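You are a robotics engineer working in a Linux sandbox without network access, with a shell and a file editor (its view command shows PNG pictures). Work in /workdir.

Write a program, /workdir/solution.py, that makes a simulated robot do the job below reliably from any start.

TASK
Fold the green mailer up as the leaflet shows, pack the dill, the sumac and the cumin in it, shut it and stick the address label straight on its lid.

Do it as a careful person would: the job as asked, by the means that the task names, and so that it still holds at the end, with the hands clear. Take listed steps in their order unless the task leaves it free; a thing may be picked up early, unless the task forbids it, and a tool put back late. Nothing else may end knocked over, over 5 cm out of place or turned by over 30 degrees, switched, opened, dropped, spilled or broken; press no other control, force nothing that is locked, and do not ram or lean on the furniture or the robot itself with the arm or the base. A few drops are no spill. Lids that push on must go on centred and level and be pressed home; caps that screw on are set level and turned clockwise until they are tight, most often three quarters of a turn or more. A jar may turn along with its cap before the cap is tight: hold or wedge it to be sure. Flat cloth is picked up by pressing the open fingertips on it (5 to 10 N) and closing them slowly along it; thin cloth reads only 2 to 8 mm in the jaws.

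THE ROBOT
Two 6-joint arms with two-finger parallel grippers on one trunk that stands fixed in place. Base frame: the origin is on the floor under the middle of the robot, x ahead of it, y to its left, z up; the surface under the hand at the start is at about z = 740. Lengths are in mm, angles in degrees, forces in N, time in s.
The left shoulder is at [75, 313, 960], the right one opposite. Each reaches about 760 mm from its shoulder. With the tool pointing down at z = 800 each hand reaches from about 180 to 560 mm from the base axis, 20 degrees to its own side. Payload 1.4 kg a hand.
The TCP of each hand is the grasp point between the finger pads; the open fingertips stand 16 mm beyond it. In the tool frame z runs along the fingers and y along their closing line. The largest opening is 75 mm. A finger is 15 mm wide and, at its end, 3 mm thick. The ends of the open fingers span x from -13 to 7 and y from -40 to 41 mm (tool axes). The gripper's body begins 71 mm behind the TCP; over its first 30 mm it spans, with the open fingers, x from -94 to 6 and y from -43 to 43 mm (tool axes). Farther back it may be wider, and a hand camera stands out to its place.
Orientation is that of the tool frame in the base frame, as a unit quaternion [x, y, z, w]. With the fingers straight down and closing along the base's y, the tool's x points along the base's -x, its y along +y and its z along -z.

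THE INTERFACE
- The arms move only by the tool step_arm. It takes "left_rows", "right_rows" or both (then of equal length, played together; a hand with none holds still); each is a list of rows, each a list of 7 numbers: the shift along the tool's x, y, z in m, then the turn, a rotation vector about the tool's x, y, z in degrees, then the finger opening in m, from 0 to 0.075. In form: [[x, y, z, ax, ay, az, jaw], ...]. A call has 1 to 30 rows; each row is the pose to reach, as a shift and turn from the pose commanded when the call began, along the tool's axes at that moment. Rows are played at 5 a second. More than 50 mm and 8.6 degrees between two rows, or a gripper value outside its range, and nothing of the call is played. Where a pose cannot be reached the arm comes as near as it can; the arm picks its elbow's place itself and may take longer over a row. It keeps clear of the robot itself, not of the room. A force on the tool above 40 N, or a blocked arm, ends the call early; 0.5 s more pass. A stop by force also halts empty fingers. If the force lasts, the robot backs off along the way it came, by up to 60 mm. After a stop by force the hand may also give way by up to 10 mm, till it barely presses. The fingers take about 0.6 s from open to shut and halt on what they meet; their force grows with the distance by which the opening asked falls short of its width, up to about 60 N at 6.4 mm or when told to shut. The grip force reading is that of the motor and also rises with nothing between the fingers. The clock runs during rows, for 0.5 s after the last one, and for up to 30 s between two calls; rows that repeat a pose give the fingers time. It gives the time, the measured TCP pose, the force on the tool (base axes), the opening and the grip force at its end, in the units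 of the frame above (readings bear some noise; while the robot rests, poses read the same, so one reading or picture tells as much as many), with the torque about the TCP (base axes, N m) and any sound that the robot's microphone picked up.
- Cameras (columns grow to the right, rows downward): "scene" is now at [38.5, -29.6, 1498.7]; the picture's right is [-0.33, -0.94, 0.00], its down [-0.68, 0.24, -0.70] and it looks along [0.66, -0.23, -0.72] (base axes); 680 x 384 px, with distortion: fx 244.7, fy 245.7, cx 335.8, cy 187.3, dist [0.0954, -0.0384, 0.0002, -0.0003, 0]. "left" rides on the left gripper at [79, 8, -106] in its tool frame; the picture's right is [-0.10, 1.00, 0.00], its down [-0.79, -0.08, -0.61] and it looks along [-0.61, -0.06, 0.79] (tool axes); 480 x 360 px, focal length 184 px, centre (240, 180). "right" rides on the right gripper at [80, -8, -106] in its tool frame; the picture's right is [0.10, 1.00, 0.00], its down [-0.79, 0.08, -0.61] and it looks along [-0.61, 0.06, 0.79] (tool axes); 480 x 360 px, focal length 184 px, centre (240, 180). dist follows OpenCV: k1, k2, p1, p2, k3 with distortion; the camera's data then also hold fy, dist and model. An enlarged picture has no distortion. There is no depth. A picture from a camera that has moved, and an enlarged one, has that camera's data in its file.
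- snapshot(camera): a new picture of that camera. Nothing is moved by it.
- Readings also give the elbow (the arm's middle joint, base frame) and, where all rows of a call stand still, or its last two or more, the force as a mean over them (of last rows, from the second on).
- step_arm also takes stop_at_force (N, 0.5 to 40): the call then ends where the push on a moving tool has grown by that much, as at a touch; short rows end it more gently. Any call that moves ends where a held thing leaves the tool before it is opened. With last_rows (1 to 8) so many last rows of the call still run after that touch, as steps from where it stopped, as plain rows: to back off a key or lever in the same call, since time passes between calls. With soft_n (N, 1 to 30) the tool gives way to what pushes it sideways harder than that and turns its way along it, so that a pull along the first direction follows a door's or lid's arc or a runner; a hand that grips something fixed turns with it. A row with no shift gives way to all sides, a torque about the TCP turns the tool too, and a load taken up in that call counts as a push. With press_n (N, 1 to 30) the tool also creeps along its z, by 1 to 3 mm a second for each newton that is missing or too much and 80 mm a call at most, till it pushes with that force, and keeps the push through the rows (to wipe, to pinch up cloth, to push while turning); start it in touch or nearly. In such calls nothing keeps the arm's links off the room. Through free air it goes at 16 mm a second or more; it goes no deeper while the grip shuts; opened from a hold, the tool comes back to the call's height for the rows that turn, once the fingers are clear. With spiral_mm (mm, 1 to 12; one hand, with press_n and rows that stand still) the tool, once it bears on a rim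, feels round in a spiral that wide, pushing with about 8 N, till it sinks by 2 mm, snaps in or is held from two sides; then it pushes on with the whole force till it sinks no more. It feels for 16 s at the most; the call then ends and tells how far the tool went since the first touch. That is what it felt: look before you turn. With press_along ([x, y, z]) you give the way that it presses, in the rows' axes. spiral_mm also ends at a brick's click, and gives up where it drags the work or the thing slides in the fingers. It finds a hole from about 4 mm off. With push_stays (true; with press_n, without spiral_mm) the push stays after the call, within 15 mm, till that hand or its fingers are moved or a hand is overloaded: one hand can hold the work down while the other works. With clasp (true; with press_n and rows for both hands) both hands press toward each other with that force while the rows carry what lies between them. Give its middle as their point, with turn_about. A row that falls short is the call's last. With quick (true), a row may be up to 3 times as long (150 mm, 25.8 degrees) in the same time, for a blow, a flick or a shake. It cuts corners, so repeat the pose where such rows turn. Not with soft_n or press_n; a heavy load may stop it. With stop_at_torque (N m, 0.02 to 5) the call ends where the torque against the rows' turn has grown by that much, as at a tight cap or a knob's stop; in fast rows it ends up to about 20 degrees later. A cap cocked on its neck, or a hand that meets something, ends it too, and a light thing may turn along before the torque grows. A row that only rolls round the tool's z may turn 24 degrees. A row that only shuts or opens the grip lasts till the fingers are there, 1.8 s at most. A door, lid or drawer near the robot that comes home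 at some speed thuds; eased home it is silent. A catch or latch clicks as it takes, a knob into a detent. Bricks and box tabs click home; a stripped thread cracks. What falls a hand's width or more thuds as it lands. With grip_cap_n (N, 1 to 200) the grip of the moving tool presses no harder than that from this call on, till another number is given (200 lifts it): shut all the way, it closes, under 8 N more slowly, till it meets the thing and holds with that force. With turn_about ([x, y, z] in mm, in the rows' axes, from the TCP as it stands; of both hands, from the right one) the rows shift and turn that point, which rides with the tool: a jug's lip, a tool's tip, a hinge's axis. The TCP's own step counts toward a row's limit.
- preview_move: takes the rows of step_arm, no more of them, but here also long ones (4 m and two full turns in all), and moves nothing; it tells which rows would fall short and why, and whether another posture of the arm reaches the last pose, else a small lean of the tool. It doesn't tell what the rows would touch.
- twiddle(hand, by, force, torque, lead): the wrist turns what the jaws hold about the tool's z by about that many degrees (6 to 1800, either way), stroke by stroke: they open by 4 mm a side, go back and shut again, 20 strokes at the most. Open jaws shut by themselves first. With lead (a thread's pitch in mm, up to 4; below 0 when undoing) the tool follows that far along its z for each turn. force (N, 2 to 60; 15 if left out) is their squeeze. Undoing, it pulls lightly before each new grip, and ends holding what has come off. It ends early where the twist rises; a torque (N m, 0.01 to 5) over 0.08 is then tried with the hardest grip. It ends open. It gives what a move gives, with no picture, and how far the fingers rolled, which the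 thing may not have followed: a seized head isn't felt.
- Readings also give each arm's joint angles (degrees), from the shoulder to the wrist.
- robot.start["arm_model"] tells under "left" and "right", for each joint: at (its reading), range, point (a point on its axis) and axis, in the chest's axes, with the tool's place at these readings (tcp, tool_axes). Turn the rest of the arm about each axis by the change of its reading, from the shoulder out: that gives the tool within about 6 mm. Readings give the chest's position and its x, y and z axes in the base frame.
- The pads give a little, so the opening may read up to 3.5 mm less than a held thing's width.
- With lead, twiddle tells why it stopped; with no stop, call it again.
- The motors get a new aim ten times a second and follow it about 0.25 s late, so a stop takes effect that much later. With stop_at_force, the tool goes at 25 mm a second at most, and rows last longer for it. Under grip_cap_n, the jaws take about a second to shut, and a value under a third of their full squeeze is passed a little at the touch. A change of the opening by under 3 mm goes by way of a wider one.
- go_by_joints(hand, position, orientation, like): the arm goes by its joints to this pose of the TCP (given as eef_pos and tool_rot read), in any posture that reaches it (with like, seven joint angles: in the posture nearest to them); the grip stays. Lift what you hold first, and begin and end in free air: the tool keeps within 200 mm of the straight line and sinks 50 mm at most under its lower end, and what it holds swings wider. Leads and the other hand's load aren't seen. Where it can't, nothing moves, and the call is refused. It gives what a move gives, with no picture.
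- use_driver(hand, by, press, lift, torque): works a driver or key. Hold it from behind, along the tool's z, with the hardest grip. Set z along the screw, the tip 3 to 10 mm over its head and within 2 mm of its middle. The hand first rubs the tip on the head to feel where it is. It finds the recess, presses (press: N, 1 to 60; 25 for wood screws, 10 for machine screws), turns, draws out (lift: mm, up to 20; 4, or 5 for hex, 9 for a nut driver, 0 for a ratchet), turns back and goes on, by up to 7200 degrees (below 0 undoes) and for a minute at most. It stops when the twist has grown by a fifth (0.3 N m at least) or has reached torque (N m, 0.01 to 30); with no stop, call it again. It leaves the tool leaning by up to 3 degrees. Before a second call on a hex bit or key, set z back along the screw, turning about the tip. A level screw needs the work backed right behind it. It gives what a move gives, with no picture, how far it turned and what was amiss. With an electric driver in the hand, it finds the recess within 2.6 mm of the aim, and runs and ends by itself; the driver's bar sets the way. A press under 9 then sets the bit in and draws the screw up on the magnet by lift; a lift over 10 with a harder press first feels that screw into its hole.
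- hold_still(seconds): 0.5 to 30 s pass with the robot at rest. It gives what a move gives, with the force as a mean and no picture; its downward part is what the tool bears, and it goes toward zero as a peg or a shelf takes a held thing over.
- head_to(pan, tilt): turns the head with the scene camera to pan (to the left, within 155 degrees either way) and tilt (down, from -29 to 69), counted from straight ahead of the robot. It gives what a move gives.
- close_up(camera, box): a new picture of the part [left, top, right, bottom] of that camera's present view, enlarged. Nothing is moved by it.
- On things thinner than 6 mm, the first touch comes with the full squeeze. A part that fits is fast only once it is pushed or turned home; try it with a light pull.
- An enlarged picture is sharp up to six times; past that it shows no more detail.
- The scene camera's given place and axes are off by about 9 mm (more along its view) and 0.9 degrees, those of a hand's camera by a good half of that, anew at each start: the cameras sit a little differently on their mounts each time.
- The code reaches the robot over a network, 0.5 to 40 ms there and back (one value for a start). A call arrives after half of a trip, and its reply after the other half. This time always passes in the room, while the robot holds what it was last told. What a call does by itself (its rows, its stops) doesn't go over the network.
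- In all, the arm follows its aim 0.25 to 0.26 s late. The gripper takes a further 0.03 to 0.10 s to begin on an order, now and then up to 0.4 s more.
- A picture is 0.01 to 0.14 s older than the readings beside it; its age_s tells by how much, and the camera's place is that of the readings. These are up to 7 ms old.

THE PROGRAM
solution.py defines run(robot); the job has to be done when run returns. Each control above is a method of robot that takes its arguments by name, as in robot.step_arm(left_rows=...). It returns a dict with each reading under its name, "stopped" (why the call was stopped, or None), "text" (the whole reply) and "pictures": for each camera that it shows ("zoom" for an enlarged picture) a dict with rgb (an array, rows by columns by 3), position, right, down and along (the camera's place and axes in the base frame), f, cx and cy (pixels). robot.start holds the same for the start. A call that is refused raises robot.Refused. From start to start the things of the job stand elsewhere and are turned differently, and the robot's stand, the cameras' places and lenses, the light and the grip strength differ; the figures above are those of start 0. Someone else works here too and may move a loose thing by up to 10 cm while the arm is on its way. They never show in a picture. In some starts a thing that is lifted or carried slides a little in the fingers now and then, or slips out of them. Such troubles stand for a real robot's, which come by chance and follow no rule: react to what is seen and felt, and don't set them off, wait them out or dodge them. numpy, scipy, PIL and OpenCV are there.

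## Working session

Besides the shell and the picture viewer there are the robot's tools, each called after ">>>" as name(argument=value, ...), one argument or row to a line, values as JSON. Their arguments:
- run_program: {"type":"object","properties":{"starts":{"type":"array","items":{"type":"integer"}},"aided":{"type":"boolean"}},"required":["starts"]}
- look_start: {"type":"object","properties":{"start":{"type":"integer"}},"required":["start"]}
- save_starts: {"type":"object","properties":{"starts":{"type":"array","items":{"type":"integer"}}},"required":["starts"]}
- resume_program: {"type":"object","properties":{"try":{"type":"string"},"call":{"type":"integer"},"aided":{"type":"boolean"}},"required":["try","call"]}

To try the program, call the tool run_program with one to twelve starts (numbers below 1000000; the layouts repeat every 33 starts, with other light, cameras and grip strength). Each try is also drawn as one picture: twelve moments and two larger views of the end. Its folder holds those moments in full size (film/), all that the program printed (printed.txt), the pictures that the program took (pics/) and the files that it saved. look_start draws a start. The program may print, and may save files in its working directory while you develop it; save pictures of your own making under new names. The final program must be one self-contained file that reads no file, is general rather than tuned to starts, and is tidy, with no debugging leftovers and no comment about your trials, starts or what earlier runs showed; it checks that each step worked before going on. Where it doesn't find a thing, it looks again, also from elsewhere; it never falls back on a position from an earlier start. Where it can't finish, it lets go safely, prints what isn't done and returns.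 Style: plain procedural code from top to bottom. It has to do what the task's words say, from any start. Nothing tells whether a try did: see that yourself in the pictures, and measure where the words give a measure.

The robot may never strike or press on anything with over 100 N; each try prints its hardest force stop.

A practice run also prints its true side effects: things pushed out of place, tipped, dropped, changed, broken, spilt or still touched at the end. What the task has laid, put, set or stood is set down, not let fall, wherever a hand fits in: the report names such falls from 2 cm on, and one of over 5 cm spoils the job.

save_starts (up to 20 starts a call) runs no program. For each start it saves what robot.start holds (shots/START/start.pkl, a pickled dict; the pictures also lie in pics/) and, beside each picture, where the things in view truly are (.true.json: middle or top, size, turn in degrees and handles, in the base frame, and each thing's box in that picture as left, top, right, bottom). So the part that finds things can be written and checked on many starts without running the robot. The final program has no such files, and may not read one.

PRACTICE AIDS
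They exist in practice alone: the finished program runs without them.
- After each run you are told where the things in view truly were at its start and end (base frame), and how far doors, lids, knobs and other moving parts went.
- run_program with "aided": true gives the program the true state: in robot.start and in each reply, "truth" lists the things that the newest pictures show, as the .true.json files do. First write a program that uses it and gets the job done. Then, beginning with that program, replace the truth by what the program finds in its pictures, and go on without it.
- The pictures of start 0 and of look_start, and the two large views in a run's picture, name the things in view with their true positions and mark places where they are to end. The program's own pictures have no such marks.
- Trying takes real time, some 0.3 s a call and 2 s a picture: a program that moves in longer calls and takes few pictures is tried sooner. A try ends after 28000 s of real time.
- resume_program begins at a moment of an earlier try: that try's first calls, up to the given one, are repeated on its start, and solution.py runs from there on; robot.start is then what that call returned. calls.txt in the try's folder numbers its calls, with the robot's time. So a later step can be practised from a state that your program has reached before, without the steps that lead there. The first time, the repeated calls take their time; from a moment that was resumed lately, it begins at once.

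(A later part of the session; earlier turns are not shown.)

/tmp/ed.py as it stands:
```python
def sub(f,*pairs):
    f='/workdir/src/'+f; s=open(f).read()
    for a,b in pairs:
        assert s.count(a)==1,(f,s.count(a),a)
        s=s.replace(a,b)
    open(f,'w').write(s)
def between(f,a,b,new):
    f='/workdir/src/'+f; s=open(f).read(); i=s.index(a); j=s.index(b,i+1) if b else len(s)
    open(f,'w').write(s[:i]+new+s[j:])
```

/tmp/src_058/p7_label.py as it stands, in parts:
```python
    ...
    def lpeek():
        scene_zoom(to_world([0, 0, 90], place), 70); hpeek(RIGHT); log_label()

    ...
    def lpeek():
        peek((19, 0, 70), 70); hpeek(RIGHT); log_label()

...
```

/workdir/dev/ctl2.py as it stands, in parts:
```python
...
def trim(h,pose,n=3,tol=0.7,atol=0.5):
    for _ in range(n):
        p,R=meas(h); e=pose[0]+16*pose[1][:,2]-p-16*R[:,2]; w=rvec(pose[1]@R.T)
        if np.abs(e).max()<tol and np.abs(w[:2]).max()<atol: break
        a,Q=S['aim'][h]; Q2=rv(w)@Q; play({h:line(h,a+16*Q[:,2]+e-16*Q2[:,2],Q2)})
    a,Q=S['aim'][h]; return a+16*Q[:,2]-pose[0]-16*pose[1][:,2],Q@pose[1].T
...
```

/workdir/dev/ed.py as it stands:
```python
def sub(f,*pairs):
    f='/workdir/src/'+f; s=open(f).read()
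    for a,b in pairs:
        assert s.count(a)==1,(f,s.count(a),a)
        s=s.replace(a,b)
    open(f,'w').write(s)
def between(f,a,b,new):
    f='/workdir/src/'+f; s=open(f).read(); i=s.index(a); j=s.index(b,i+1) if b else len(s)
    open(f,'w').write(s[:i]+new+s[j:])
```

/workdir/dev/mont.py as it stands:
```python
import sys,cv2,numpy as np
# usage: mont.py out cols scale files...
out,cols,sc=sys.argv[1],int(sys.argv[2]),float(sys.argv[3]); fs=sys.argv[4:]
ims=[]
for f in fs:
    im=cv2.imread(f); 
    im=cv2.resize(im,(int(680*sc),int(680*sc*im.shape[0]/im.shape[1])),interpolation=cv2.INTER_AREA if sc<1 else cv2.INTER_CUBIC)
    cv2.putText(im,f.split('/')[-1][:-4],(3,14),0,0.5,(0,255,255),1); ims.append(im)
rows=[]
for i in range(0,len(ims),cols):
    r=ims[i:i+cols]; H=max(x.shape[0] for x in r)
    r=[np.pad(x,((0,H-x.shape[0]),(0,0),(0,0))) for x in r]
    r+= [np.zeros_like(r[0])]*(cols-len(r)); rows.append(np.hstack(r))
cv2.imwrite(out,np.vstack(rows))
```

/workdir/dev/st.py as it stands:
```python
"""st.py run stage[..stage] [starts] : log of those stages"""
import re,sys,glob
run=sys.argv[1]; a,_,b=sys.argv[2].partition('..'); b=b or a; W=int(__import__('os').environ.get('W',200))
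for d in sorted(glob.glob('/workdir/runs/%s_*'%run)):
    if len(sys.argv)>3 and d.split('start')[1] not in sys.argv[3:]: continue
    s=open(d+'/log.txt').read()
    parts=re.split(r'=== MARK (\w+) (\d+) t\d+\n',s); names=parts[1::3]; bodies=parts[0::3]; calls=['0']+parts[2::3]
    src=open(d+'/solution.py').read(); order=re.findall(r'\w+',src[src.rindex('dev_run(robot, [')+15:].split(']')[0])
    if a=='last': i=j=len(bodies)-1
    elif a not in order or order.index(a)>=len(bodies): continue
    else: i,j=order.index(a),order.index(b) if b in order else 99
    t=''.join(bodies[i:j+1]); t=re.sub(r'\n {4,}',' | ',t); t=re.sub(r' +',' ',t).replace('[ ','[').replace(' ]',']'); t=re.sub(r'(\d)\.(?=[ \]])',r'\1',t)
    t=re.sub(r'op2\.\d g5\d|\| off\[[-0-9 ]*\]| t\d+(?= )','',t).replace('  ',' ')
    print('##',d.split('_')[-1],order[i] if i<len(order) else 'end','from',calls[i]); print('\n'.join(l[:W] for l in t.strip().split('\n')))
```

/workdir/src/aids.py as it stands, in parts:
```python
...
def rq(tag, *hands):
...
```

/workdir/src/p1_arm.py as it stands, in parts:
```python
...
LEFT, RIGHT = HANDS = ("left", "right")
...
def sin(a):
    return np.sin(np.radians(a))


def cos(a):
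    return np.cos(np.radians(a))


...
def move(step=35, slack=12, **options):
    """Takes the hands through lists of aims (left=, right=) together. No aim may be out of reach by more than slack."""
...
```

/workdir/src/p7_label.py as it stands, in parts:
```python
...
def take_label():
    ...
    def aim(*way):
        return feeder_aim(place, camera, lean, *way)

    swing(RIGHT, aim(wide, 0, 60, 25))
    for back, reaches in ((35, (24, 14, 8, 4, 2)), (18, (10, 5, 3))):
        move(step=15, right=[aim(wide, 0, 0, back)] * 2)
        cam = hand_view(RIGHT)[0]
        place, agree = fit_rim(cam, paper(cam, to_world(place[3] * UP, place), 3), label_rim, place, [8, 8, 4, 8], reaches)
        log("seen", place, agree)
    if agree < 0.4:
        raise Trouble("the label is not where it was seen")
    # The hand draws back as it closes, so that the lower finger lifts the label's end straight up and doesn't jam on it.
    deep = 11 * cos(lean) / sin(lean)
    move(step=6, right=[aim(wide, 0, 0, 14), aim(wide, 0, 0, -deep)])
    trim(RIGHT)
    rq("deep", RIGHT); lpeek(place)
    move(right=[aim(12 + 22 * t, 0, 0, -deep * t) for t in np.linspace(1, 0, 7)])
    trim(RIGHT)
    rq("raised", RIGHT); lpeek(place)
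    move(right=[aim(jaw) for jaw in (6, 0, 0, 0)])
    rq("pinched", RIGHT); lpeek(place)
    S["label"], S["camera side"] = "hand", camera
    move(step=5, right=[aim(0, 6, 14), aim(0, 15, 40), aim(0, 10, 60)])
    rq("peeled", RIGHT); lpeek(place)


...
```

```bash
cd /workdir && fs="$(ls runs/071_start218/pics/*_zoom.png | tail -3 | head -2 | tr '\n' ' ') $(ls runs/071_start135/pics/*_zoom.png | tail -5 | head -2 | tr '\n' ' ')"; python3 dev/mont.py /tmp/a.png 2 0.8 $fs; grep -n "def calibrate_arms" -B62 -A25 src/p4_ready.py
```

```text
20-def aside(hand):
21-    """Another place to wait, which frees the head's view of what the parked hand hides."""
22-    return (np.array([290, -SIDE[hand] * 130, 1000.0]), *parked(hand)[1:])
23-
24-
25-def is_parked(hand):
26-    return np.linalg.norm(S["aim"][hand][0] - parked(hand)[0]) < 10
27-
28-
29-def wake_up(robot):
30-    start = robot.start
31-    S.clear()
32-    S.update(robot=robot, reply=start, clicks=0, carrying=False, box=np.array([400, 0, -90.0]), fold=dict.fromkeys(NAMES, 0),
33-             rolled=set(), locked=set(), packed=set(), adrift=set(), label="feeder",
34-             model={}, cal={}, mount={}, sent={}, aim={}, q={}, lead={}, bias={})
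35-    for hand in HANDS:
36-        S["model"][hand] = arm_model(start, hand)
37-        S["cal"][hand] = USUAL
38-        (p, R), cam = reading(hand), start["pictures"][hand]
39-        S["mount"][hand] = R.T @ (cam["position"] - p), R.T @ axes_of(cam)
40-        take_over(hand, 75)
41-
42-
43-def find_flat_blank():
44-    """Finds the flat blank, turning the head if need be. Gives an enlarged picture of it."""
45-    S["head"] = np.zeros(6)
46-    for pan, tilt in ((0, 62), (0, 54), (20, 58), (-20, 58)):
47-        S["reply"] = ask("head_to", pan=pan, tilt=tilt)
48-        wait(0.5)
49-        cam = scene_view()
50-        place, share = search_blank(cam)
51-        if share > 0.4:
52-            S["box"] = fit_blank(cam, place, (8, 4, 3))[0]
53-            zoom = scene_zoom(to_world([0, 60, 0]), 200)
54-            S["box"] = fit_blank(zoom, S["box"], (20, 10, 5, 3))[0]
55-            return zoom
56-    raise Trouble("the flat mailer was not found")
57-
58-
59-def survey():
60-    """Finds the blank, sets the head's camera right by the blank's known size, and finds the other things."""
61-    travel(left=[parked(LEFT)], right=[parked(RIGHT)])
62-    for hand in HANDS:
63-        settle(hand)
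64-    zoom = find_flat_blank()
65-    S["head"] = fit_camera(zoom, S["box"], (6, 4, 3))[0]
66-    S["edge"] = find_table_edge(shifted(S["wide"], S["head"]), S["box"])[0]
67-    note_frame()
68-    note_colours(shifted(zoom, S["head"]))
69-    find_board()
70-    S["feeder"] = find_label()
71-    travel(left=[parked(LEFT)], right=[parked(RIGHT)])
72-
73-
74-def calibration_shot(hand, shots):
75-    cam, raw = hand_view(hand)
76-    x, agree = fit_camera(cam, S["box"], (40, 25, 12, 6, 3, 3) if len(shots) < 4 else (18, 10, 5, 3))
77-    if agree > 60:
78-        shots.append((raw, joints(hand), shifted(cam, x)))
79-        fit_arm(hand, shots)
80-
81-
82:def calibrate_arms():
83-    """Each hand looks at the blank from many sides, which shows where its readings are off."""
84-    middle = np.array([np.clip(S["box"][0], 385, 430), np.clip(S["box"][1], -60, 60), -90])
85-    for hand in HANDS:
86-        S["cal"][hand], shots = USUAL, []
87-        for camera, lean_out, lean_y, x, y, z in SURVEY:
88-            aim = pose([SIDE[hand] * x, y, z], own_axes(hand, camera, lean_out, lean_y), 75, place=middle)
89-            if solve(hand, aim[0], aim[1], S["q"][hand])[1] < 1:
90-                move(step=45, **{hand: [aim, aim]})
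91-                calibration_shot(hand, shots)
92-        approach(**{hand: [parked(hand)]})
93-        if len(shots) < 6:
94-            raise Trouble(f"the {hand} hand's camera did not see the mailer")
95-        misfit = fit_arm(hand, shots, fingertips(hand, shots))
96-        log(hand, len(misfit), misfit.mean(), misfit.max(), S["cal"][hand][12:15])
97-        if np.median(misfit) > 4.5:
98-            raise Trouble(f"the {hand} hand's pictures disagree")
```

View /tmp/a.png

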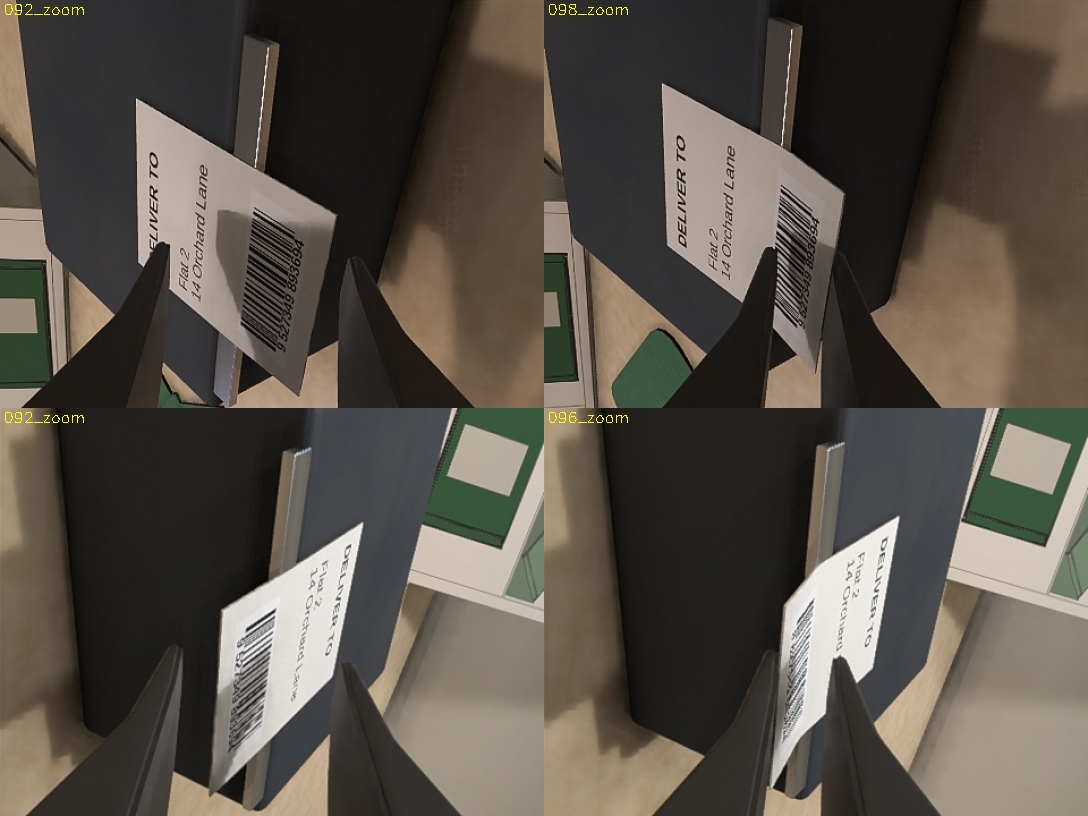

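```bash
cd /workdir && python3 - <<'E'
exec(open('dev/ed.py').read())
sub('p7_label.py',
("""    # The hand draws back as it closes, so that the lower finger lifts the label's end straight up and doesn't jam on it.
    deep = 11 * cos(lean) / sin(lean)
""","""    # The hand closes and draws back by turns, so that the lower finger lifts the label's end and doesn't jam on its edge.
    deep = 14 * cos(lean) / sin(lean)
"""),
("""    trim(RIGHT)
    rq("deep", RIGHT); lpeek(place)
    move(right=[aim(12 + 22 * t, 0, 0, -deep * t) for t in np.linspace(1, 0, 7)])
""","""    trim(RIGHT, 2)
    rq("deep", RIGHT); lpeek(place)
    move(right=[aim(6 + 4 * k, 0, 0, -deep * min(k + late, 7) / 7) for k in range(7, -1, -1) for late in (1, 1, 1, 0)])
"""))
E
python3 dev/build.py survey,calibrate_arms,x_step
```

```text
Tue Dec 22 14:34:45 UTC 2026
```

>>> run_program(
  starts=[218,226,215,154,162,173,152],
)

```text
start 218: the program ran to its end; ended at 113 s after 90 calls; force stops 0; side effects: sp label is still touched; picture: runs/072_start218/film.png
truly, at the start (base frame, mm): green mailer middle [469.0, 16.0, 741.0], turned -126.0 degrees; dill middle [785.0, 366.0, 759.0], turned 109.0 degrees; green mailer inside top [472.0, 14.0, 743.0], turned -126.0 degrees; sumac middle [705.0, 337.0, 759.0], turned 109.0 degrees; cumin middle [624.0, 309.0, 759.0], turned 109.0 degrees; address label middle [450.0, -345.0, 815.0], turned -93.0 degrees; green mailer right front ear middle [347.0, -31.0, 741.0], turned to -0.0 degrees (shut 90.0, open 0.0); green mailer right inner wall middle [364.0, -129.0, 741.0], turned to 0.0 degrees (shut 90.0, open 0.0); green mailer right wall top middle [381.0, -105.0, 741.0], turned to -0.0 degrees (shut 90.0, open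 0.0); green mailer right outer wall middle [399.0, -81.0, 741.0], turned to -0.0 degrees (shut 90.0, open 0.0); green mailer left front ear middle [476.0, 147.0, 741.0], turned to -0.0 degrees (shut 90.0, open 0.0); green mailer front wall middle [410.0, 59.0, 741.0], turned to 0.0 degrees (shut 90.0, open 0.0); green mailer right back ear middle [463.0, -115.0, 741.0], turned to 0.0 degrees (shut 90.0, open 0.0); green mailer left outer wall middle [540.0, 113.0, 741.0], turned to -0.0 degrees (shut 90.0, open 0.0); green mailer left wall top middle [557.0, 137.0, 741.0], turned to -0.0 degrees (shut 90.0, open 0.0); green mailer left inner wall middle [574.0, 161.0, 741.0], turned to -0.0 degrees (shut 90.0, open 0.0)
truly, at the end (base frame, mm): green mailer middle [469.0, 16.0, 741.0], turned -126.0 degrees; dill middle [785.0, 366.0, 759.0], turned 109.0 degrees; green mailer inside top [472.0, 14.0, 743.0], turned -126.0 degrees; sumac middle [705.0, 337.0, 759.0], turned 109.0 degrees; cumin middle [624.0, 309.0, 759.0], turned 109.0 degrees; address label middle [438.0, -31.0, 847.0], turned -66.0 degrees; green mailer right outer wall middle [399.0, -81.0, 741.0], turned to -0.0 degrees (shut 90.0, open 0.0); green mailer right front ear middle [347.0, -31.0, 741.0], turned to -0.0 degrees (shut 90.0, open 0.0); green mailer right wall top middle [381.0, -105.0, 741.0], turned to -0.0 degrees (shut 90.0, open 0.0); green mailer right back ear middle [463.0, -115.0, 741.0], turned to 0.0 degrees (shut 90.0, open 0.0); green mailer right inner wall middle [364.0, -129.0, 741.0], turned to 0.0 degrees (shut 90.0, open 0.0); green mailer front wall middle [410.0, 59.0, 741.0], turned to 0.0 degrees (shut 90.0, open 0.0); green mailer back wall middle [528.0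, -27.0, 741.0], turned to -0.0 degrees (shut 90.0, open 0.0); green mailer right lid wing middle [527.0, -150.0, 741.0], turned to 0.0 degrees (shut 90.0, open 0.0); green mailer lid middle [586.0, -69.0, 741.0], turned to -0.0 degrees (shut 90.0, open 0.0); green mailer left front ear middle [476.0, 147.0, 741.0], turned to -0.0 degrees (shut 90.0, open 0.0)
truly, parts that move: green mailer right front ear turns from 90 (shut) to 0 (open) degrees: -0 at the start, -0 to -0 on the way, -0 at the end; green mailer right inner wall turns from 90 (shut) to 0 (open) degrees: 0 at the start, 0 to 0 on the way, 0 at the end; green mailer right wall top turns from 90 (shut) to 0 (open) degrees: -0 at the start, -0 to -0 on the way, -0 at the end; green mailer right outer wall turns from 90 (shut) to 0 (open) degrees: -0 at the start, -0 to -0 on the way, -0 at the end; green mailer left front ear turns from 90 (shut) to 0 (open) degrees: -0 at the start, -0 to -0 on the way, -0 at the end; green mailer front wall turns from 90 (shut) to 0 (open) degrees: 0 at the start, 0 to 0 on the way, 0 at the end; green mailer right back ear turns from 90 (shut) to 0 (open) degrees: 0 at the start, 0 to 0 on the way, 0 at the end; green mailer left outer wall turns from 90 (shut) to 0 (open) degrees: -0 at the start, -0 to -0 on the way, -0 at the end
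The mailer is folded, packed, shut and labelled.

start 226: the program ran to its end; ended at 111 s after 90 calls; force stops 0; side effects: sp label is still touched; picture: runs/072_start226/film.png
truly, at the start (base frame, mm): green mailer middle [459.0, 6.0, 741.0], turned -76.0 degrees; dill middle [435.0, 444.0, 759.0], turned -163.0 degrees; green mailer inside top [463.0, 7.0, 743.0], turned -76.0 degrees; sumac middle [461.0, 363.0, 759.0], turned -163.0 degrees; cumin middle [486.0, 282.0, 759.0], turned -163.0 degrees; address label middle [432.0, -369.0, 815.0], turned -103.0 degrees; label feeder middle [478.0, -381.0, 777.0], turned -103.0 degrees; green mailer left inner wall middle [417.0, 180.0, 741.0], turned to -0.0 degrees (shut 90.0, open 0.0); green mailer left wall top middle [424.0, 152.0, 741.0], turned to -0.0 degrees (shut 90.0, open 0.0); white parcel board middle [461.0, 363.0, 744.0], turned -163.0 degrees; green mailer left front ear middle [364.0, 96.0, 741.0], turned to -0.0 degrees (shut 90.0, open 0.0); green mailer left outer wall middle [431.0, 123.0, 741.0], turned to -0.0 degrees (shut 90.0, open 0.0); green mailer left back ear middle [503.0, 130.0, 741.0], turned to 0.0 degrees (shut 90.0, open 0.0); green mailer right front ear middle [416.0, -117.0, 741.0], turned to -0.0 degrees (shut 90.0, open 0.0); green mailer right inner wall middle [502.0, -167.0, 741.0], turned to 0.0 degrees (shut 90.0, open 0.0); green mailer left lid wing middle [576.0, 139.0, 741.0], turned to 0.0 degrees (shut 90.0, open 0.0)
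truly, at the end (base frame, mm): green mailer middle [459.0, 6.0, 741.0], turned -76.0 degrees; dill middle [435.0, 444.0, 759.0], turned -163.0 degrees; green mailer inside top [463.0, 7.0, 743.0], turned -76.0 degrees; sumac middle [461.0, 363.0, 759.0], turned -163.0 degrees; cumin middle [486.0, 282.0, 759.0], turned -163.0 degrees; address label middle [472.0, -47.0, 847.0], turned -30.0 degrees; green mailer right outer wall middle [488.0, -110.0, 741.0], turned to -0.0 degrees (shut 90.0, open 0.0); green mailer right front ear middle [416.0, -117.0, 741.0], turned to -0.0 degrees (shut 90.0, open 0.0); green mailer right wall top middle [495.0, -139.0, 741.0], turned to -0.0 degrees (shut 90.0, open 0.0); green mailer front wall middle [389.0, -11.0, 741.0], turned to 0.0 degrees (shut 90.0, open 0.0); green mailer right back ear middle [555.0, -83.0, 741.0], turned to 0.0 degrees (shut 90.0, open 0.0); green mailer right inner wall middle [502.0, -167.0, 741.0], turned to 0.0 degrees (shut 90.0, open 0.0); green mailer back wall middle [530.0, 24.0, 741.0], turned to -0.0 degrees (shut 90.0, open 0.0); green mailer right lid wing middle [624.0, -57.0, 741.0], turned to 0.0 degrees (shut 90.0, open 0.0); green mailer lid middle [600.0, 41.0, 741.0], turned to -0.0 degrees (shut 90.0, open 0.0); green mailer left front ear middle [364.0, 96.0, 741.0], turned to -0.0 degrees (shut 90.0, open 0.0)
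truly, parts that move: green mailer left inner wall turns from 90 (shut) to 0 (open) degrees: -0 at the start, -0 to -0 on the way, -0 at the end; green mailer left wall top turns from 90 (shut) to 0 (open) degrees: -0 at the start, -0 to -0 on the way, -0 at the end; green mailer left front ear turns from 90 (shut) to 0 (open) degrees: -0 at the start, -0 to -0 on the way, -0 at the end; green mailer left outer wall turns from 90 (shut) to 0 (open) degrees: -0 at the start, -0 to -0 on the way, -0 at the end; green mailer left back ear turns from 90 (shut) to 0 (open) degrees: 0 at the start, 0 to 0 on the way, 0 at the end; green mailer right front ear turns from 90 (shut) to 0 (open) degrees: -0 at the start, -0 to -0 on the way, -0 at the end; green mailer right inner wall turns from 90 (shut) to 0 (open) degrees: 0 at the start, 0 to 0 on the way, 0 at the end; green mailer left lid wing turns from 90 (shut) to 0 (open) degrees: 0 at the start, 0 to 0 on the way, 0 at the end
The mailer is folded, packed, shut and labelled.

start 215: the program ran to its end; ended at 109 s after 90 calls; force stops 0; side effects: sp label is still touched; picture: runs/072_start215/film.png
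truly, at the start (base frame, mm): green mailer middle [392.0, -9.0, 741.0], turned -99.0 degrees; dill middle [614.0, 417.0, 759.0], turned 143.0 degrees; green mailer inside top [396.0, -9.0, 743.0], turned -99.0 degrees; sumac middle [563.0, 350.0, 759.0], turned 143.0 degrees; cumin middle [512.0, 282.0, 759.0], turned 143.0 degrees; address label middle [498.0, -358.0, 815.0], turned -106.0 degrees; green mailer right front ear middle [304.0, -105.0, 741.0], turned to -0.0 degrees (shut 90.0, open 0.0); green mailer front wall middle [321.0, 3.0, 741.0], turned to 0.0 degrees (shut 90.0, open 0.0); green mailer right outer wall middle [373.0, -127.0, 741.0], turned to -0.0 degrees (shut 90.0, open 0.0); green mailer right wall top middle [368.0, -156.0, 741.0], turned to -0.0 degrees (shut 90.0, open 0.0); green mailer right inner wall middle [364.0, -185.0, 741.0], turned to 0.0 degrees (shut 90.0, open 0.0); green mailer right back ear middle [445.0, -128.0, 741.0], turned to 0.0 degrees (shut 90.0, open 0.0); green mailer back wall middle [465.0, -20.0, 741.0], turned to -0.0 degrees (shut 90.0, open 0.0); green mailer left front ear middle [340.0, 111.0, 741.0], turned to -0.0 degrees (shut 90.0, open 0.0); green mailer left outer wall middle [412.0, 110.0, 741.0], turned to -0.0 degrees (shut 90.0, open 0.0); green mailer right lid wing middle [519.0, -131.0, 741.0], turned to 0.0 degrees (shut 90.0, open 0.0)
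truly, at the end (base frame, mm): green mailer middle [392.0, -9.0, 741.0], turned -99.0 degrees; dill middle [614.0, 417.0, 759.0], turned 143.0 degrees; green mailer inside top [396.0, -9.0, 743.0], turned -99.0 degrees; sumac middle [563.0, 350.0, 759.0], turned 143.0 degrees; cumin middle [512.0, 282.0, 759.0], turned 143.0 degrees; address label middle [389.0, -64.0, 845.0], turned -40.0 degrees; green mailer right outer wall middle [373.0, -127.0, 741.0], turned to -0.0 degrees (shut 90.0, open 0.0); green mailer right wall top middle [368.0, -156.0, 741.0], turned to -0.0 degrees (shut 90.0, open 0.0); green mailer right front ear middle [304.0, -105.0, 741.0], turned to -0.0 degrees (shut 90.0, open 0.0); green mailer right back ear middle [445.0, -128.0, 741.0], turned to 0.0 degrees (shut 90.0, open 0.0); green mailer right inner wall middle [364.0, -185.0, 741.0], turned to 0.0 degrees (shut 90.0, open 0.0); green mailer front wall middle [321.0, 3.0, 741.0], turned to 0.0 degrees (shut 90.0, open 0.0); green mailer back wall middle [465.0, -20.0, 741.0], turned to -0.0 degrees (shut 90.0, open 0.0); green mailer right lid wing middle [519.0, -131.0, 741.0], turned to 0.0 degrees (shut 90.0, open 0.0); green mailer lid middle [535.0, -32.0, 741.0], turned to -0.0 degrees (shut 90.0, open 0.0); green mailer left front ear middle [340.0, 111.0, 741.0], turned to -0.0 degrees (shut 90.0, open 0.0)
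truly, parts that move: green mailer right front ear turns from 90 (shut) to 0 (open) degrees: -0 at the start, -0 to -0 on the way, -0 at the end; green mailer front wall turns from 90 (shut) to 0 (open) degrees: 0 at the start, 0 to 0 on the way, 0 at the end; green mailer right outer wall turns from 90 (shut) to 0 (open) degrees: -0 at the start, -0 to -0 on the way, -0 at the end; green mailer right wall top turns from 90 (shut) to 0 (open) degrees: -0 at the start, -0 to -0 on the way, -0 at the end; green mailer right inner wall turns from 90 (shut) to 0 (open) degrees: 0 at the start, 0 to 0 on the way, 0 at the end; green mailer right back ear turns from 90 (shut) to 0 (open) degrees: 0 at the start, 0 to 0 on the way, 0 at the end; green mailer back wall turns from 90 (shut) to 0 (open) degrees: -0 at the start, -0 to -0 on the way, -0 at the end; green mailer left front ear turns from 90 (shut) to 0 (open) degrees: -0 at the start, -0 to -0 on the way, -0 at the end
The mailer is folded, packed, shut and labelled.

start 154: the program ran to its end; ended at 116 s after 91 calls; force stops 0; side effects: sp label is still touched; picture: runs/072_start154/film.png
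truly, at the start (base frame, mm): green mailer middle [349.0, -31.0, 741.0], turned -88.0 degrees; dill middle [517.0, 376.0, 759.0], turned 141.0 degrees; green mailer inside top [353.0, -31.0, 743.0], turned -88.0 degrees; sumac middle [464.0, 310.0, 759.0], turned 141.0 degrees; cumin middle [411.0, 244.0, 759.0], turned 141.0 degrees; address label middle [337.0, -440.0, 815.0], turned -98.0 degrees; green mailer front wall middle [276.0, -33.0, 741.0], turned to 0.0 degrees (shut 90.0, open 0.0); green mailer right front ear middle [280.0, -143.0, 741.0], turned to -0.0 degrees (shut 90.0, open 0.0); green mailer right outer wall middle [352.0, -151.0, 741.0], turned to -0.0 degrees (shut 90.0, open 0.0); green mailer left front ear middle [274.0, 77.0, 741.0], turned to -0.0 degrees (shut 90.0, open 0.0); green mailer right wall top middle [353.0, -181.0, 741.0], turned to -0.0 degrees (shut 90.0, open 0.0); green mailer back wall middle [422.0, -29.0, 741.0], turned to -0.0 degrees (shut 90.0, open 0.0); green mailer left outer wall middle [345.0, 89.0, 741.0], turned to -0.0 degrees (shut 90.0, open 0.0); green mailer right back ear middle [423.0, -139.0, 741.0], turned to 0.0 degrees (shut 90.0, open 0.0); green mailer right inner wall middle [354.0, -210.0, 741.0], turned to 0.0 degrees (shut 90.0, open 0.0); green mailer left wall top middle [344.0, 119.0, 741.0], turned to -0.0 degrees (shut 90.0, open 0.0)
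truly, at the end (base frame, mm): green mailer middle [349.0, -31.0, 741.0], turned -88.0 degrees; dill middle [517.0, 376.0, 759.0], turned 141.0 degrees; green mailer inside top [353.0, -31.0, 743.0], turned -88.0 degrees; sumac middle [464.0, 310.0, 759.0], turned 141.0 degrees; cumin middle [411.0, 244.0, 759.0], turned 141.0 degrees; address label middle [346.0, -82.0, 847.0], turned -54.0 degrees; green mailer right front ear middle [280.0, -143.0, 741.0], turned to -0.0 degrees (shut 90.0, open 0.0); green mailer right outer wall middle [352.0, -151.0, 741.0], turned to -0.0 degrees (shut 90.0, open 0.0); green mailer front wall middle [276.0, -33.0, 741.0], turned to 0.0 degrees (shut 90.0, open 0.0); green mailer right wall top middle [353.0, -181.0, 741.0], turned to -0.0 degrees (shut 90.0, open 0.0); green mailer right back ear middle [423.0, -139.0, 741.0], turned to 0.0 degrees (shut 90.0, open 0.0); green mailer right inner wall middle [354.0, -210.0, 741.0], turned to 0.0 degrees (shut 90.0, open 0.0); green mailer back wall middle [422.0, -29.0, 741.0], turned to -0.0 degrees (shut 90.0, open 0.0); green mailer right lid wing middle [496.0, -128.0, 741.0], turned to 0.0 degrees (shut 90.0, open 0.0); green mailer left front ear middle [274.0, 77.0, 741.0], turned to -0.0 degrees (shut 90.0, open 0.0); green mailer left outer wall middle [345.0, 89.0, 741.0], turned to -0.0 degrees (shut 90.0, open 0.0)
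truly, parts that move: green mailer front wall turns from 90 (shut) to 0 (open) degrees: 0 at the start, 0 to 0 on the way, 0 at the end; green mailer right front ear turns from 90 (shut) to 0 (open) degrees: -0 at the start, -0 to -0 on the way, -0 at the end; green mailer right outer wall turns from 90 (shut) to 0 (open) degrees: -0 at the start, -0 to -0 on the way, -0 at the end; green mailer left front ear turns from 90 (shut) to 0 (open) degrees: -0 at the start, -0 to -0 on the way, -0 at the end; green mailer right wall top turns from 90 (shut) to 0 (open) degrees: -0 at the start, -0 to -0 on the way, -0 at the end; green mailer back wall turns from 90 (shut) to 0 (open) degrees: -0 at the start, -0 to -0 on the way, -0 at the end; green mailer left outer wall turns from 90 (shut) to 0 (open) degrees: -0 at the start, -0 to -0 on the way, -0 at the end; green mailer right back ear turns from 90 (shut) to 0 (open) degrees: 0 at the start, 0 to 0 on the way, 0 at the end
The mailer is folded, packed, shut and labelled.

start 162: the program ran to its end; ended at 110 s after 89 calls; force stops 0; side effects: sp label is still touched; picture: runs/072_start162/film.png
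truly, at the start (base frame, mm): green mailer middle [367.0, 7.0, 741.0], turned -97.0 degrees; dill middle [466.0, 280.0, 759.0], turned -10.0 degrees; green mailer inside top [371.0, 6.0, 743.0], turned -97.0 degrees; sumac middle [481.0, 364.0, 759.0], turned -10.0 degrees; cumin middle [496.0, 447.0, 759.0], turned -10.0 degrees; address label middle [342.0, -341.0, 815.0], turned -59.0 degrees; green mailer left inner wall middle [388.0, 184.0, 741.0], turned to -0.0 degrees (shut 90.0, open 0.0); green mailer right front ear middle [282.0, -94.0, 741.0], turned to -0.0 degrees (shut 90.0, open 0.0); white parcel board middle [481.0, 364.0, 744.0], turned -10.0 degrees; green mailer left wall top middle [385.0, 156.0, 741.0], turned to -0.0 degrees (shut 90.0, open 0.0); green mailer front wall middle [294.0, 16.0, 741.0], turned to 0.0 degrees (shut 90.0, open 0.0); green mailer right outer wall middle [352.0, -112.0, 741.0], turned to -0.0 degrees (shut 90.0, open 0.0); green mailer right wall top middle [349.0, -142.0, 741.0], turned to -0.0 degrees (shut 90.0, open 0.0); green mailer left outer wall middle [381.0, 126.0, 741.0], turned to -0.0 degrees (shut 90.0, open 0.0); green mailer right inner wall middle [345.0, -171.0, 741.0], turned to 0.0 degrees (shut 90.0, open 0.0); green mailer left front ear middle [309.0, 124.0, 741.0], turned to -0.0 degrees (shut 90.0, open 0.0)
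truly, at the end (base frame, mm): green mailer middle [367.0, 7.0, 741.0], turned -97.0 degrees; dill middle [466.0, 280.0, 759.0], turned -10.0 degrees; green mailer inside top [371.0, 6.0, 743.0], turned -97.0 degrees; sumac middle [481.0, 364.0, 759.0], turned -10.0 degrees; cumin middle [496.0, 447.0, 759.0], turned -10.0 degrees; address label middle [356.0, -41.0, 850.0], turned -62.0 degrees; green mailer right front ear middle [282.0, -94.0, 741.0], turned to -0.0 degrees (shut 90.0, open 0.0); green mailer right outer wall middle [352.0, -112.0, 741.0], turned to -0.0 degrees (shut 90.0, open 0.0); green mailer front wall middle [294.0, 16.0, 741.0], turned to 0.0 degrees (shut 90.0, open 0.0); green mailer right wall top middle [349.0, -142.0, 741.0], turned to -0.0 degrees (shut 90.0, open 0.0); green mailer right back ear middle [424.0, -111.0, 741.0], turned to 0.0 degrees (shut 90.0, open 0.0); green mailer right inner wall middle [345.0, -171.0, 741.0], turned to 0.0 degrees (shut 90.0, open 0.0); green mailer back wall middle [439.0, -2.0, 741.0], turned to -0.0 degrees (shut 90.0, open 0.0); green mailer left front ear middle [309.0, 124.0, 741.0], turned to -0.0 degrees (shut 90.0, open 0.0); green mailer right lid wing middle [498.0, -111.0, 741.0], turned to 0.0 degrees (shut 90.0, open 0.0); green mailer left outer wall middle [381.0, 126.0, 741.0], turned to -0.0 degrees (shut 90.0, open 0.0)
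truly, parts that move: green mailer left inner wall turns from 90 (shut) to 0 (open) degrees: -0 at the start, -0 to -0 on the way, -0 at the end; green mailer right front ear turns from 90 (shut) to 0 (open) degrees: -0 at the start, -0 to -0 on the way, -0 at the end; green mailer left wall top turns from 90 (shut) to 0 (open) degrees: -0 at the start, -0 to -0 on the way, -0 at the end; green mailer front wall turns from 90 (shut) to 0 (open) degrees: 0 at the start, 0 to 0 on the way, 0 at the end; green mailer right outer wall turns from 90 (shut) to 0 (open) degrees: -0 at the start, -0 to -0 on the way, -0 at the end; green mailer right wall top turns from 90 (shut) to 0 (open) degrees: -0 at the start, -0 to -0 on the way, -0 at the end; green mailer left outer wall turns from 90 (shut) to 0 (open) degrees: -0 at the start, -0 to -0 on the way, -0 at the end; green mailer right inner wall turns from 90 (shut) to 0 (open) degrees: 0 at the start, 0 to 0 on the way, 0 at the end
The mailer is folded, packed, shut and labelled.

start 173: the program ran to its end; ended at 110 s after 88 calls; force stops 0; side effects: sp label is still touched; picture: runs/072_start173/film.png
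truly, at the start (base frame, mm): green mailer middle [390.0, 27.0, 741.0], turned -102.0 degrees; dill middle [483.0, 315.0, 759.0], turned 19.0 degrees; green mailer inside top [394.0, 26.0, 743.0], turned -102.0 degrees; sumac middle [456.0, 395.0, 759.0], turned 19.0 degrees; cumin middle [428.0, 476.0, 759.0], turned 19.0 degrees; address label middle [384.0, -281.0, 815.0], turned -103.0 degrees; label feeder middle [431.0, -292.0, 777.0], turned -103.0 degrees; white parcel board middle [456.0, 395.0, 744.0], turned 19.0 degrees; green mailer left inner wall middle [428.0, 202.0, 741.0], turned to -0.0 degrees (shut 90.0, open 0.0); green mailer left front ear middle [344.0, 149.0, 741.0], turned to -0.0 degrees (shut 90.0, open 0.0); green mailer right inner wall middle [352.0, -148.0, 741.0], turned to 0.0 degrees (shut 90.0, open 0.0); green mailer left wall top middle [422.0, 173.0, 741.0], turned to -0.0 degrees (shut 90.0, open 0.0); green mailer left outer wall middle [416.0, 144.0, 741.0], turned to -0.0 degrees (shut 90.0, open 0.0); green mailer right wall top middle [358.0, -120.0, 741.0], turned to -0.0 degrees (shut 90.0, open 0.0); green mailer right outer wall middle [365.0, -90.0, 741.0], turned to -0.0 degrees (shut 90.0, open 0.0); green mailer left back ear middle [483.0, 119.0, 741.0], turned to 0.0 degrees (shut 90.0, open 0.0)
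truly, at the end (base frame, mm): green mailer middle [390.0, 27.0, 741.0], turned -102.0 degrees; dill middle [483.0, 315.0, 759.0], turned 19.0 degrees; green mailer inside top [394.0, 26.0, 743.0], turned -102.0 degrees; sumac middle [456.0, 395.0, 759.0], turned 19.0 degrees; cumin middle [428.0, 476.0, 759.0], turned 19.0 degrees; address label middle [381.0, -31.0, 844.0], turned -43.0 degrees; green mailer right outer wall middle [365.0, -90.0, 741.0], turned to -0.0 degrees (shut 90.0, open 0.0); green mailer right wall top middle [358.0, -120.0, 741.0], turned to -0.0 degrees (shut 90.0, open 0.0); green mailer right front ear middle [297.0, -65.0, 741.0], turned to -0.0 degrees (shut 90.0, open 0.0); green mailer right back ear middle [437.0, -96.0, 741.0], turned to 0.0 degrees (shut 90.0, open 0.0); green mailer right inner wall middle [352.0, -148.0, 741.0], turned to 0.0 degrees (shut 90.0, open 0.0); green mailer front wall middle [319.0, 42.0, 741.0], turned to 0.0 degrees (shut 90.0, open 0.0); green mailer back wall middle [462.0, 11.0, 741.0], turned to -0.0 degrees (shut 90.0, open 0.0); green mailer right lid wing middle [510.0, -102.0, 741.0], turned to 0.0 degrees (shut 90.0, open 0.0); green mailer lid middle [531.0, -4.0, 741.0], turned to -0.0 degrees (shut 90.0, open 0.0); green mailer left front ear middle [344.0, 149.0, 741.0], turned to -0.0 degrees (shut 90.0, open 0.0)
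truly, parts that move: green mailer left inner wall turns from 90 (shut) to 0 (open) degrees: -0 at the start, -0 to -0 on the way, -0 at the end; green mailer left front ear turns from 90 (shut) to 0 (open) degrees: -0 at the start, -0 to -0 on the way, -0 at the end; green mailer right inner wall turns from 90 (shut) to 0 (open) degrees: 0 at the start, 0 to 0 on the way, 0 at the end; green mailer left wall top turns from 90 (shut) to 0 (open) degrees: -0 at the start, -0 to -0 on the way, -0 at the end; green mailer left outer wall turns from 90 (shut) to 0 (open) degrees: -0 at the start, -0 to -0 on the way, -0 at the end; green mailer right wall top turns from 90 (shut) to 0 (open) degrees: -0 at the start, -0 to -0 on the way, -0 at the end; green mailer right outer wall turns from 90 (shut) to 0 (open) degrees: -0 at the start, -0 to -0 on the way, -0 at the end; green mailer left back ear turns from 90 (shut) to 0 (open) degrees: 0 at the start, 0 to 0 on the way, 0 at the end
The mailer is folded, packed, shut and labelled.

start 152: the program ran to its end; ended at 108 s after 88 calls; force stops 0; side effects: sp label is still touched; picture: runs/072_start152/film.png
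truly, at the start (base frame, mm): green mailer middle [469.0, 16.0, 741.0], turned -126.0 degrees; dill middle [785.0, 366.0, 759.0], turned 109.0 degrees; green mailer inside top [472.0, 14.0, 743.0], turned -126.0 degrees; sumac middle [705.0, 337.0, 759.0], turned 109.0 degrees; cumin middle [624.0, 309.0, 759.0], turned 109.0 degrees; address label middle [450.0, -345.0, 815.0], turned -93.0 degrees; green mailer right inner wall middle [364.0, -129.0, 741.0], turned to 0.0 degrees (shut 90.0, open 0.0); green mailer right wall top middle [381.0, -105.0, 741.0], turned to -0.0 degrees (shut 90.0, open 0.0); green mailer right front ear middle [347.0, -31.0, 741.0], turned to -0.0 degrees (shut 90.0, open 0.0); green mailer right outer wall middle [399.0, -81.0, 741.0], turned to -0.0 degrees (shut 90.0, open 0.0); green mailer right back ear middle [463.0, -115.0, 741.0], turned to 0.0 degrees (shut 90.0, open 0.0); green mailer front wall middle [410.0, 59.0, 741.0], turned to 0.0 degrees (shut 90.0, open 0.0); green mailer right lid wing middle [527.0, -150.0, 741.0], turned to 0.0 degrees (shut 90.0, open 0.0); green mailer back wall middle [528.0, -27.0, 741.0], turned to -0.0 degrees (shut 90.0, open 0.0); green mailer left front ear middle [476.0, 147.0, 741.0], turned to -0.0 degrees (shut 90.0, open 0.0); green mailer lid middle [586.0, -69.0, 741.0], turned to -0.0 degrees (shut 90.0, open 0.0)
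truly, at the end (base frame, mm): green mailer middle [469.0, 16.0, 741.0], turned -126.0 degrees; dill middle [785.0, 366.0, 759.0], turned 109.0 degrees; green mailer inside top [472.0, 14.0, 743.0], turned -126.0 degrees; sumac middle [705.0, 337.0, 759.0], turned 109.0 degrees; cumin middle [624.0, 309.0, 759.0], turned 109.0 degrees; address label middle [438.0, -30.0, 847.0], turned -66.0 degrees; green mailer right outer wall middle [399.0, -81.0, 741.0], turned to -0.0 degrees (shut 90.0, open 0.0); green mailer right front ear middle [347.0, -31.0, 741.0], turned to -0.0 degrees (shut 90.0, open 0.0); green mailer right wall top middle [381.0, -105.0, 741.0], turned to -0.0 degrees (shut 90.0, open 0.0); green mailer right back ear middle [463.0, -115.0, 741.0], turned to 0.0 degrees (shut 90.0, open 0.0); green mailer right inner wall middle [364.0, -129.0, 741.0], turned to 0.0 degrees (shut 90.0, open 0.0); green mailer front wall middle [410.0, 59.0, 741.0], turned to 0.0 degrees (shut 90.0, open 0.0); green mailer back wall middle [528.0, -27.0, 741.0], turned to -0.0 degrees (shut 90.0, open 0.0); green mailer right lid wing middle [527.0, -150.0, 741.0], turned to 0.0 degrees (shut 90.0, open 0.0); green mailer lid middle [586.0, -69.0, 741.0], turned to -0.0 degrees (shut 90.0, open 0.0); green mailer left front ear middle [476.0, 147.0, 741.0], turned to -0.0 degrees (shut 90.0, open 0.0)
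truly, parts that move: green mailer right inner wall turns from 90 (shut) to 0 (open) degrees: 0 at the start, 0 to 0 on the way, 0 at the end; green mailer right wall top turns from 90 (shut) to 0 (open) degrees: -0 at the start, -0 to -0 on the way, -0 at the end; green mailer right front ear turns from 90 (shut) to 0 (open) degrees: -0 at the start, -0 to -0 on the way, -0 at the end; green mailer right outer wall turns from 90 (shut) to 0 (open) degrees: -0 at the start, -0 to -0 on the way, -0 at the end; green mailer right back ear turns from 90 (shut) to 0 (open) degrees: 0 at the start, 0 to 0 on the way, 0 at the end; green mailer front wall turns from 90 (shut) to 0 (open) degrees: 0 at the start, 0 to 0 on the way, 0 at the end; green mailer right lid wing turns from 90 (shut) to 0 (open) degrees: 0 at the start, 0 to 0 on the way, 0 at the end; green mailer back wall turns from 90 (shut) to 0 (open) degrees: -0 at the start, -0 to -0 on the way, -0 at the end
The mailer is folded, packed, shut and labelled.
```

```bash
cd /workdir && for s in 218 226 215 154 162 173 152; do echo "== $s $(sed -n '/^label/,$p' runs/072_start$s/log.txt | sed 's/  */ /g; s/R\[[^]]*\]//; s/^#[0-9]* t[0-9]*//' | grep -E 'deep|raised|pinched|in hand|bias' | tr '\n' '|')"; done; fs=""; for s in 218 226 215 154 162 173; do fs="$fs $(ls runs/072_start$s/pics/*_zoom.png | tail -4 | head -1 | tr '\n' ' ')"; done; python3 dev/mont.py /tmp/a.png 3 0.6 $fs;  W=170 python3 dev/st.py 070 lower_lid 215 | head -40; grep -n "^def lid_angle" -A75 src/p6_pack.py
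```

```text
== 218  deep  e[0 1 1] F[1 -2 2] op41.2 g0| raised  e[0 1 1] F[0 0 -4] op5.9 g0| pinched  e[0 1 1] F[-1 -2 0]|bias [ 2.2 -1.6 4. ]|in hand [-4. -6.2 -0.8 -3.8] 0.8|
== 226  deep  e[0 1 1] F[-2 -2 3] op41.0 g0| raised  e[0 0 2] F[0 -1 -2] op6.2 g0| pinched  e[0 1 2] F[-1 -2 0]|bias [ 2.9 -1.7 4.1]|in hand [-2.8 -2.9 -0.9 -3.1] 0.8|
== 215  deep  e[0 0 1] F[-1 -1 3] op35.2 g0| raised  e[1 -2 -3] F[-1 0 2] op5.5 g0| pinched  e[2 0 1] F[1 1 1]|bias [-2.2 0.2 -3.1]|in hand [-3.3 1.1 -1.1 -3.5] 0.9|
== 154  deep  e[1 0 0] F[-2 -3 0] op46.2 g0| raised  e[2 1 0] F[2 2 -3] op6.1 g0| pinched  e[1 1 2] F[1 2 0]|bias [ 2.2 -2.8 1.9]|in hand [ 0.6 -3.2 -0.2 -4.8] 0.7|
== 162  deep  e[0 0 -1] F[2 -1 3] op44.0 g0| raised  e[0 -1 -1] F[-3 -2 1] op6.1 g0| pinched  e[-1 1 1] F[-3 -2 2]|bias [ 3.4 -2.9 0.6]|in hand [ 2.4 4. -2. -4.8] 0.8|
== 173  deep  e[0 1 -1] F[0 -2 2] op41.0 g0| raised  e[1 0 1] F[0 0 -3] op5.1 g0| pinched  e[1 1 2] F[1 0 2]|bias [0.9 0.3 1.4]|in hand [-3.1 -5.4 -0.6 -3.3] 0.8|
== 152  deep  e[-2 0 0] F[1 -2 2] op40.8 g0| raised  e[-1 0 1] F[-1 -1 -3] op5.5 g0| pinched  e[-1 1 2] F[0 -1 0]|bias [ 2.2 -0.6 2.5]|in hand [-3.3 -2.6 -0.5 -3.3] 0.8|
## start215 lower_lid from 481
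look#483 191/24 back=82
#488 ready R[-12 13 136] e[3 -4 -8] F[-1 -2 6]
#489 ready R[-14 4 134] e[1 0 -4] F[-1 3 6]
#490 ready R[-14 -12 130] e[1 1 4] F[3 1 9]
#492 lid R[-14 -46 76] e[1 -3 -1] F[1 -2 4] | look#496 191/3 back=102 box[422 24 -84]
#496 let R[104 -71 153] e[0 2 1] F[1 3 -1]
TROUBLE #497 lower_lid the lid crease stands at only 15 degrees
UNREACH right [244.7 -121 262.1] [-14.7 12.4 96.7 86 41.4 -34.7] 1.9
#511 ready R[-10 -8 121] e[5 -1 -11] F[-2 2 1] r[0 -2 -1]
#512 ready R[-9 -14 116] e[6 1 -10] F[-1 5 -2] r[0 -3 -1]
#513 ready R[-9 -24 107] e[6 1 -8] F[0 5 -2] r[1 -2 -1]
#515 lid R[-11 -43 73] e[4 0 -4] F[1 0 4] | look#519 203/4 lid=44 back=94
#519 let R[107 -41 150] e[1 3 -2] F[1 4 -1]
279:def lid_angle():
280-    """How far the lid's top edge leans forward, from the top of an upright back wall."""
281-    _, y, z = on(S["fold"], "lid", [0, 188, CARD / 2]) - on({"back": 90}, "lid", [0, 99, CARD / 2])
282-    return np.degrees(np.arctan2(-y, z))
283-
284-
285-def lower_lid():
286-    """Bends the lid down by its top edge, so that it stays half shut."""
287-    start, peak = lid_angle(), 78
288-    approach(right=[raised(beside(RIGHT), 60), ridge_aim(start, 0, 55)])
289-    move(step=15, right=[ridge_aim(start, 0, 14)])
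290-    trim(RIGHT)
291-    move(step=4, right=[ridge_aim(start, 0), ridge_aim(start, 0.5), ridge_aim(start)])
292-    for part in np.split(np.linspace(start, peak, 14), [3, 6]):
293-        rq("ready", RIGHT)
294-        if where(RIGHT)[0][2] < S["aim"][RIGHT][0][2] - 14:
295-            raise Trouble("the fingers slipped off the lid's edge")
296-        move(step=6, right=[ridge_aim(a) for a in part])
297-    wait(3)
298-    rq("lid", RIGHT); peek((0, 0, 80), 120)
299-    move(step=12, right=[ridge_aim(a, 0) for a in (peak, 60, 40)] + [ridge_aim(40, 0, 15)])
300-    travel(right=[changed(RIGHT, [120, -30, 10])])
301-    locate({"lid": 44, "tuck": S["fold"]["tuck"]})
302-    rq("let", RIGHT); peek((0, 0, 80), 120)
303-    need("lid", 35)
304-
305-
306-def backstop(push=0, gap=0, lift=0, x=0):
307-    """The edges of the open left fingers against the back wall."""
308-    return pose([x, 53 + gap, 30 + lift], own_axes(LEFT, -90, 28, 0), 60, [0, -push, 0])
309-
310-
311-def steer_aim(lid, tuck, gap=0, x=5):
312-    """The right hand's front finger on the tuck flap, pushing as hard as that springs back; its rear finger is over the lid."""
313-    fold, jaw = {"back": 90, "lid": lid, "tuck": tuck}, 44
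314-    P = on(fold, "tuck", [x, 188 + np.interp(lid, [52, 70], [33, 27]), -gap])
315-    normal, Q = panel(fold, "tuck")[1][:, 2], own_axes(RIGHT, 0, 50, -25)
316-    push = 0.075 * (tuck - S["fold"]["tuck"]) * normal + np.interp(lid, [52, 70], [0, 2.5]) * panel(fold, "lid")[1][:, 2]
317-    tip, R = touching(P, normal, Q)[:2]
318-    return tip + (jaw / 2 + 3) * frame(S["box"])[1] @ [0, cos(25), sin(25)], R, jaw, frame(S["box"])[1] @ push
319-
320-
321-def home_aim(lid, lean, jaw, push, gap=0):
322-    """The rear right finger on the middle of the lid, with the front finger opened away from the tuck flap."""
323-    P = on({"back": 90, "lid": lid}, "lid", [5, 146, 0]) + (gap - 0.4 * push) * UP
324-    return fingertip(P - (jaw / 2 + 1) * np.array([0, cos(lean), sin(lean)]), own_axes(RIGHT, 0, 50, -lean), -push * UP, jaw=jaw)
325-
326-
327-def check_shut():
328-    """Makes sure that no wing stands out beside the lid, and that the tuck flap doesn't hide the front wall's top edge."""
329-    cam = zoom_on_mailer(S["fold"])
330-    look = card_look(cam)
331-    for hand in HANDS:
332-        green = sample(look, project(cam, to_world([(SIDE[hand] * x, y, LID) for x in (108, 114) for y in (-14, -7, 0)])))[:, 0].mean()
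333-        log("wing", hand, green)
334-        if green > 0.7:
335-            raise Trouble(f"the {hand} wing is outside")
336-    owner, P, uv, normal, coloured = visible_edges(cam, S["box"], S["fold"])
337-    rim = (owner == NAMES.index("front")) & (P[:, 2] > TABLE + 45) & (np.abs(to_box(P)[:, 0]) < 75)
338-    votes = find_edges(look, uv, normal, coloured, 5)[1][rim]
339-    log("rim", (votes > 0).sum(), (votes < 0).sum(), len(votes))
340-    if (votes > 0).sum() <= max(3, (votes < 0).sum()):
341-        raise Trouble("the tuck flap is not behind the front wall")
342-
343-
344-def shut():
345-    """With the left hand behind the mailer, the right pushes the tuck flap in behind the front wall and the lid home."""
346-    with suppress(Trouble):
347-        need("lid", 85)
348-        check_shut()
349-        return
350-    lid, tuck = min(lid_angle(), 60), S["fold"]["tuck"]
351-    approach(left=[backstop(0, -40, 80, -190), backstop(0, 18, 30, -150), backstop(0, 14, 12)], right=[steer_aim(lid, tuck, 22, 60), steer_aim(lid, tuck, 12)])
352-    move(step=8, left=[backstop(0, 2)])
353-    trim(LEFT)
354-    trim(RIGHT)
```

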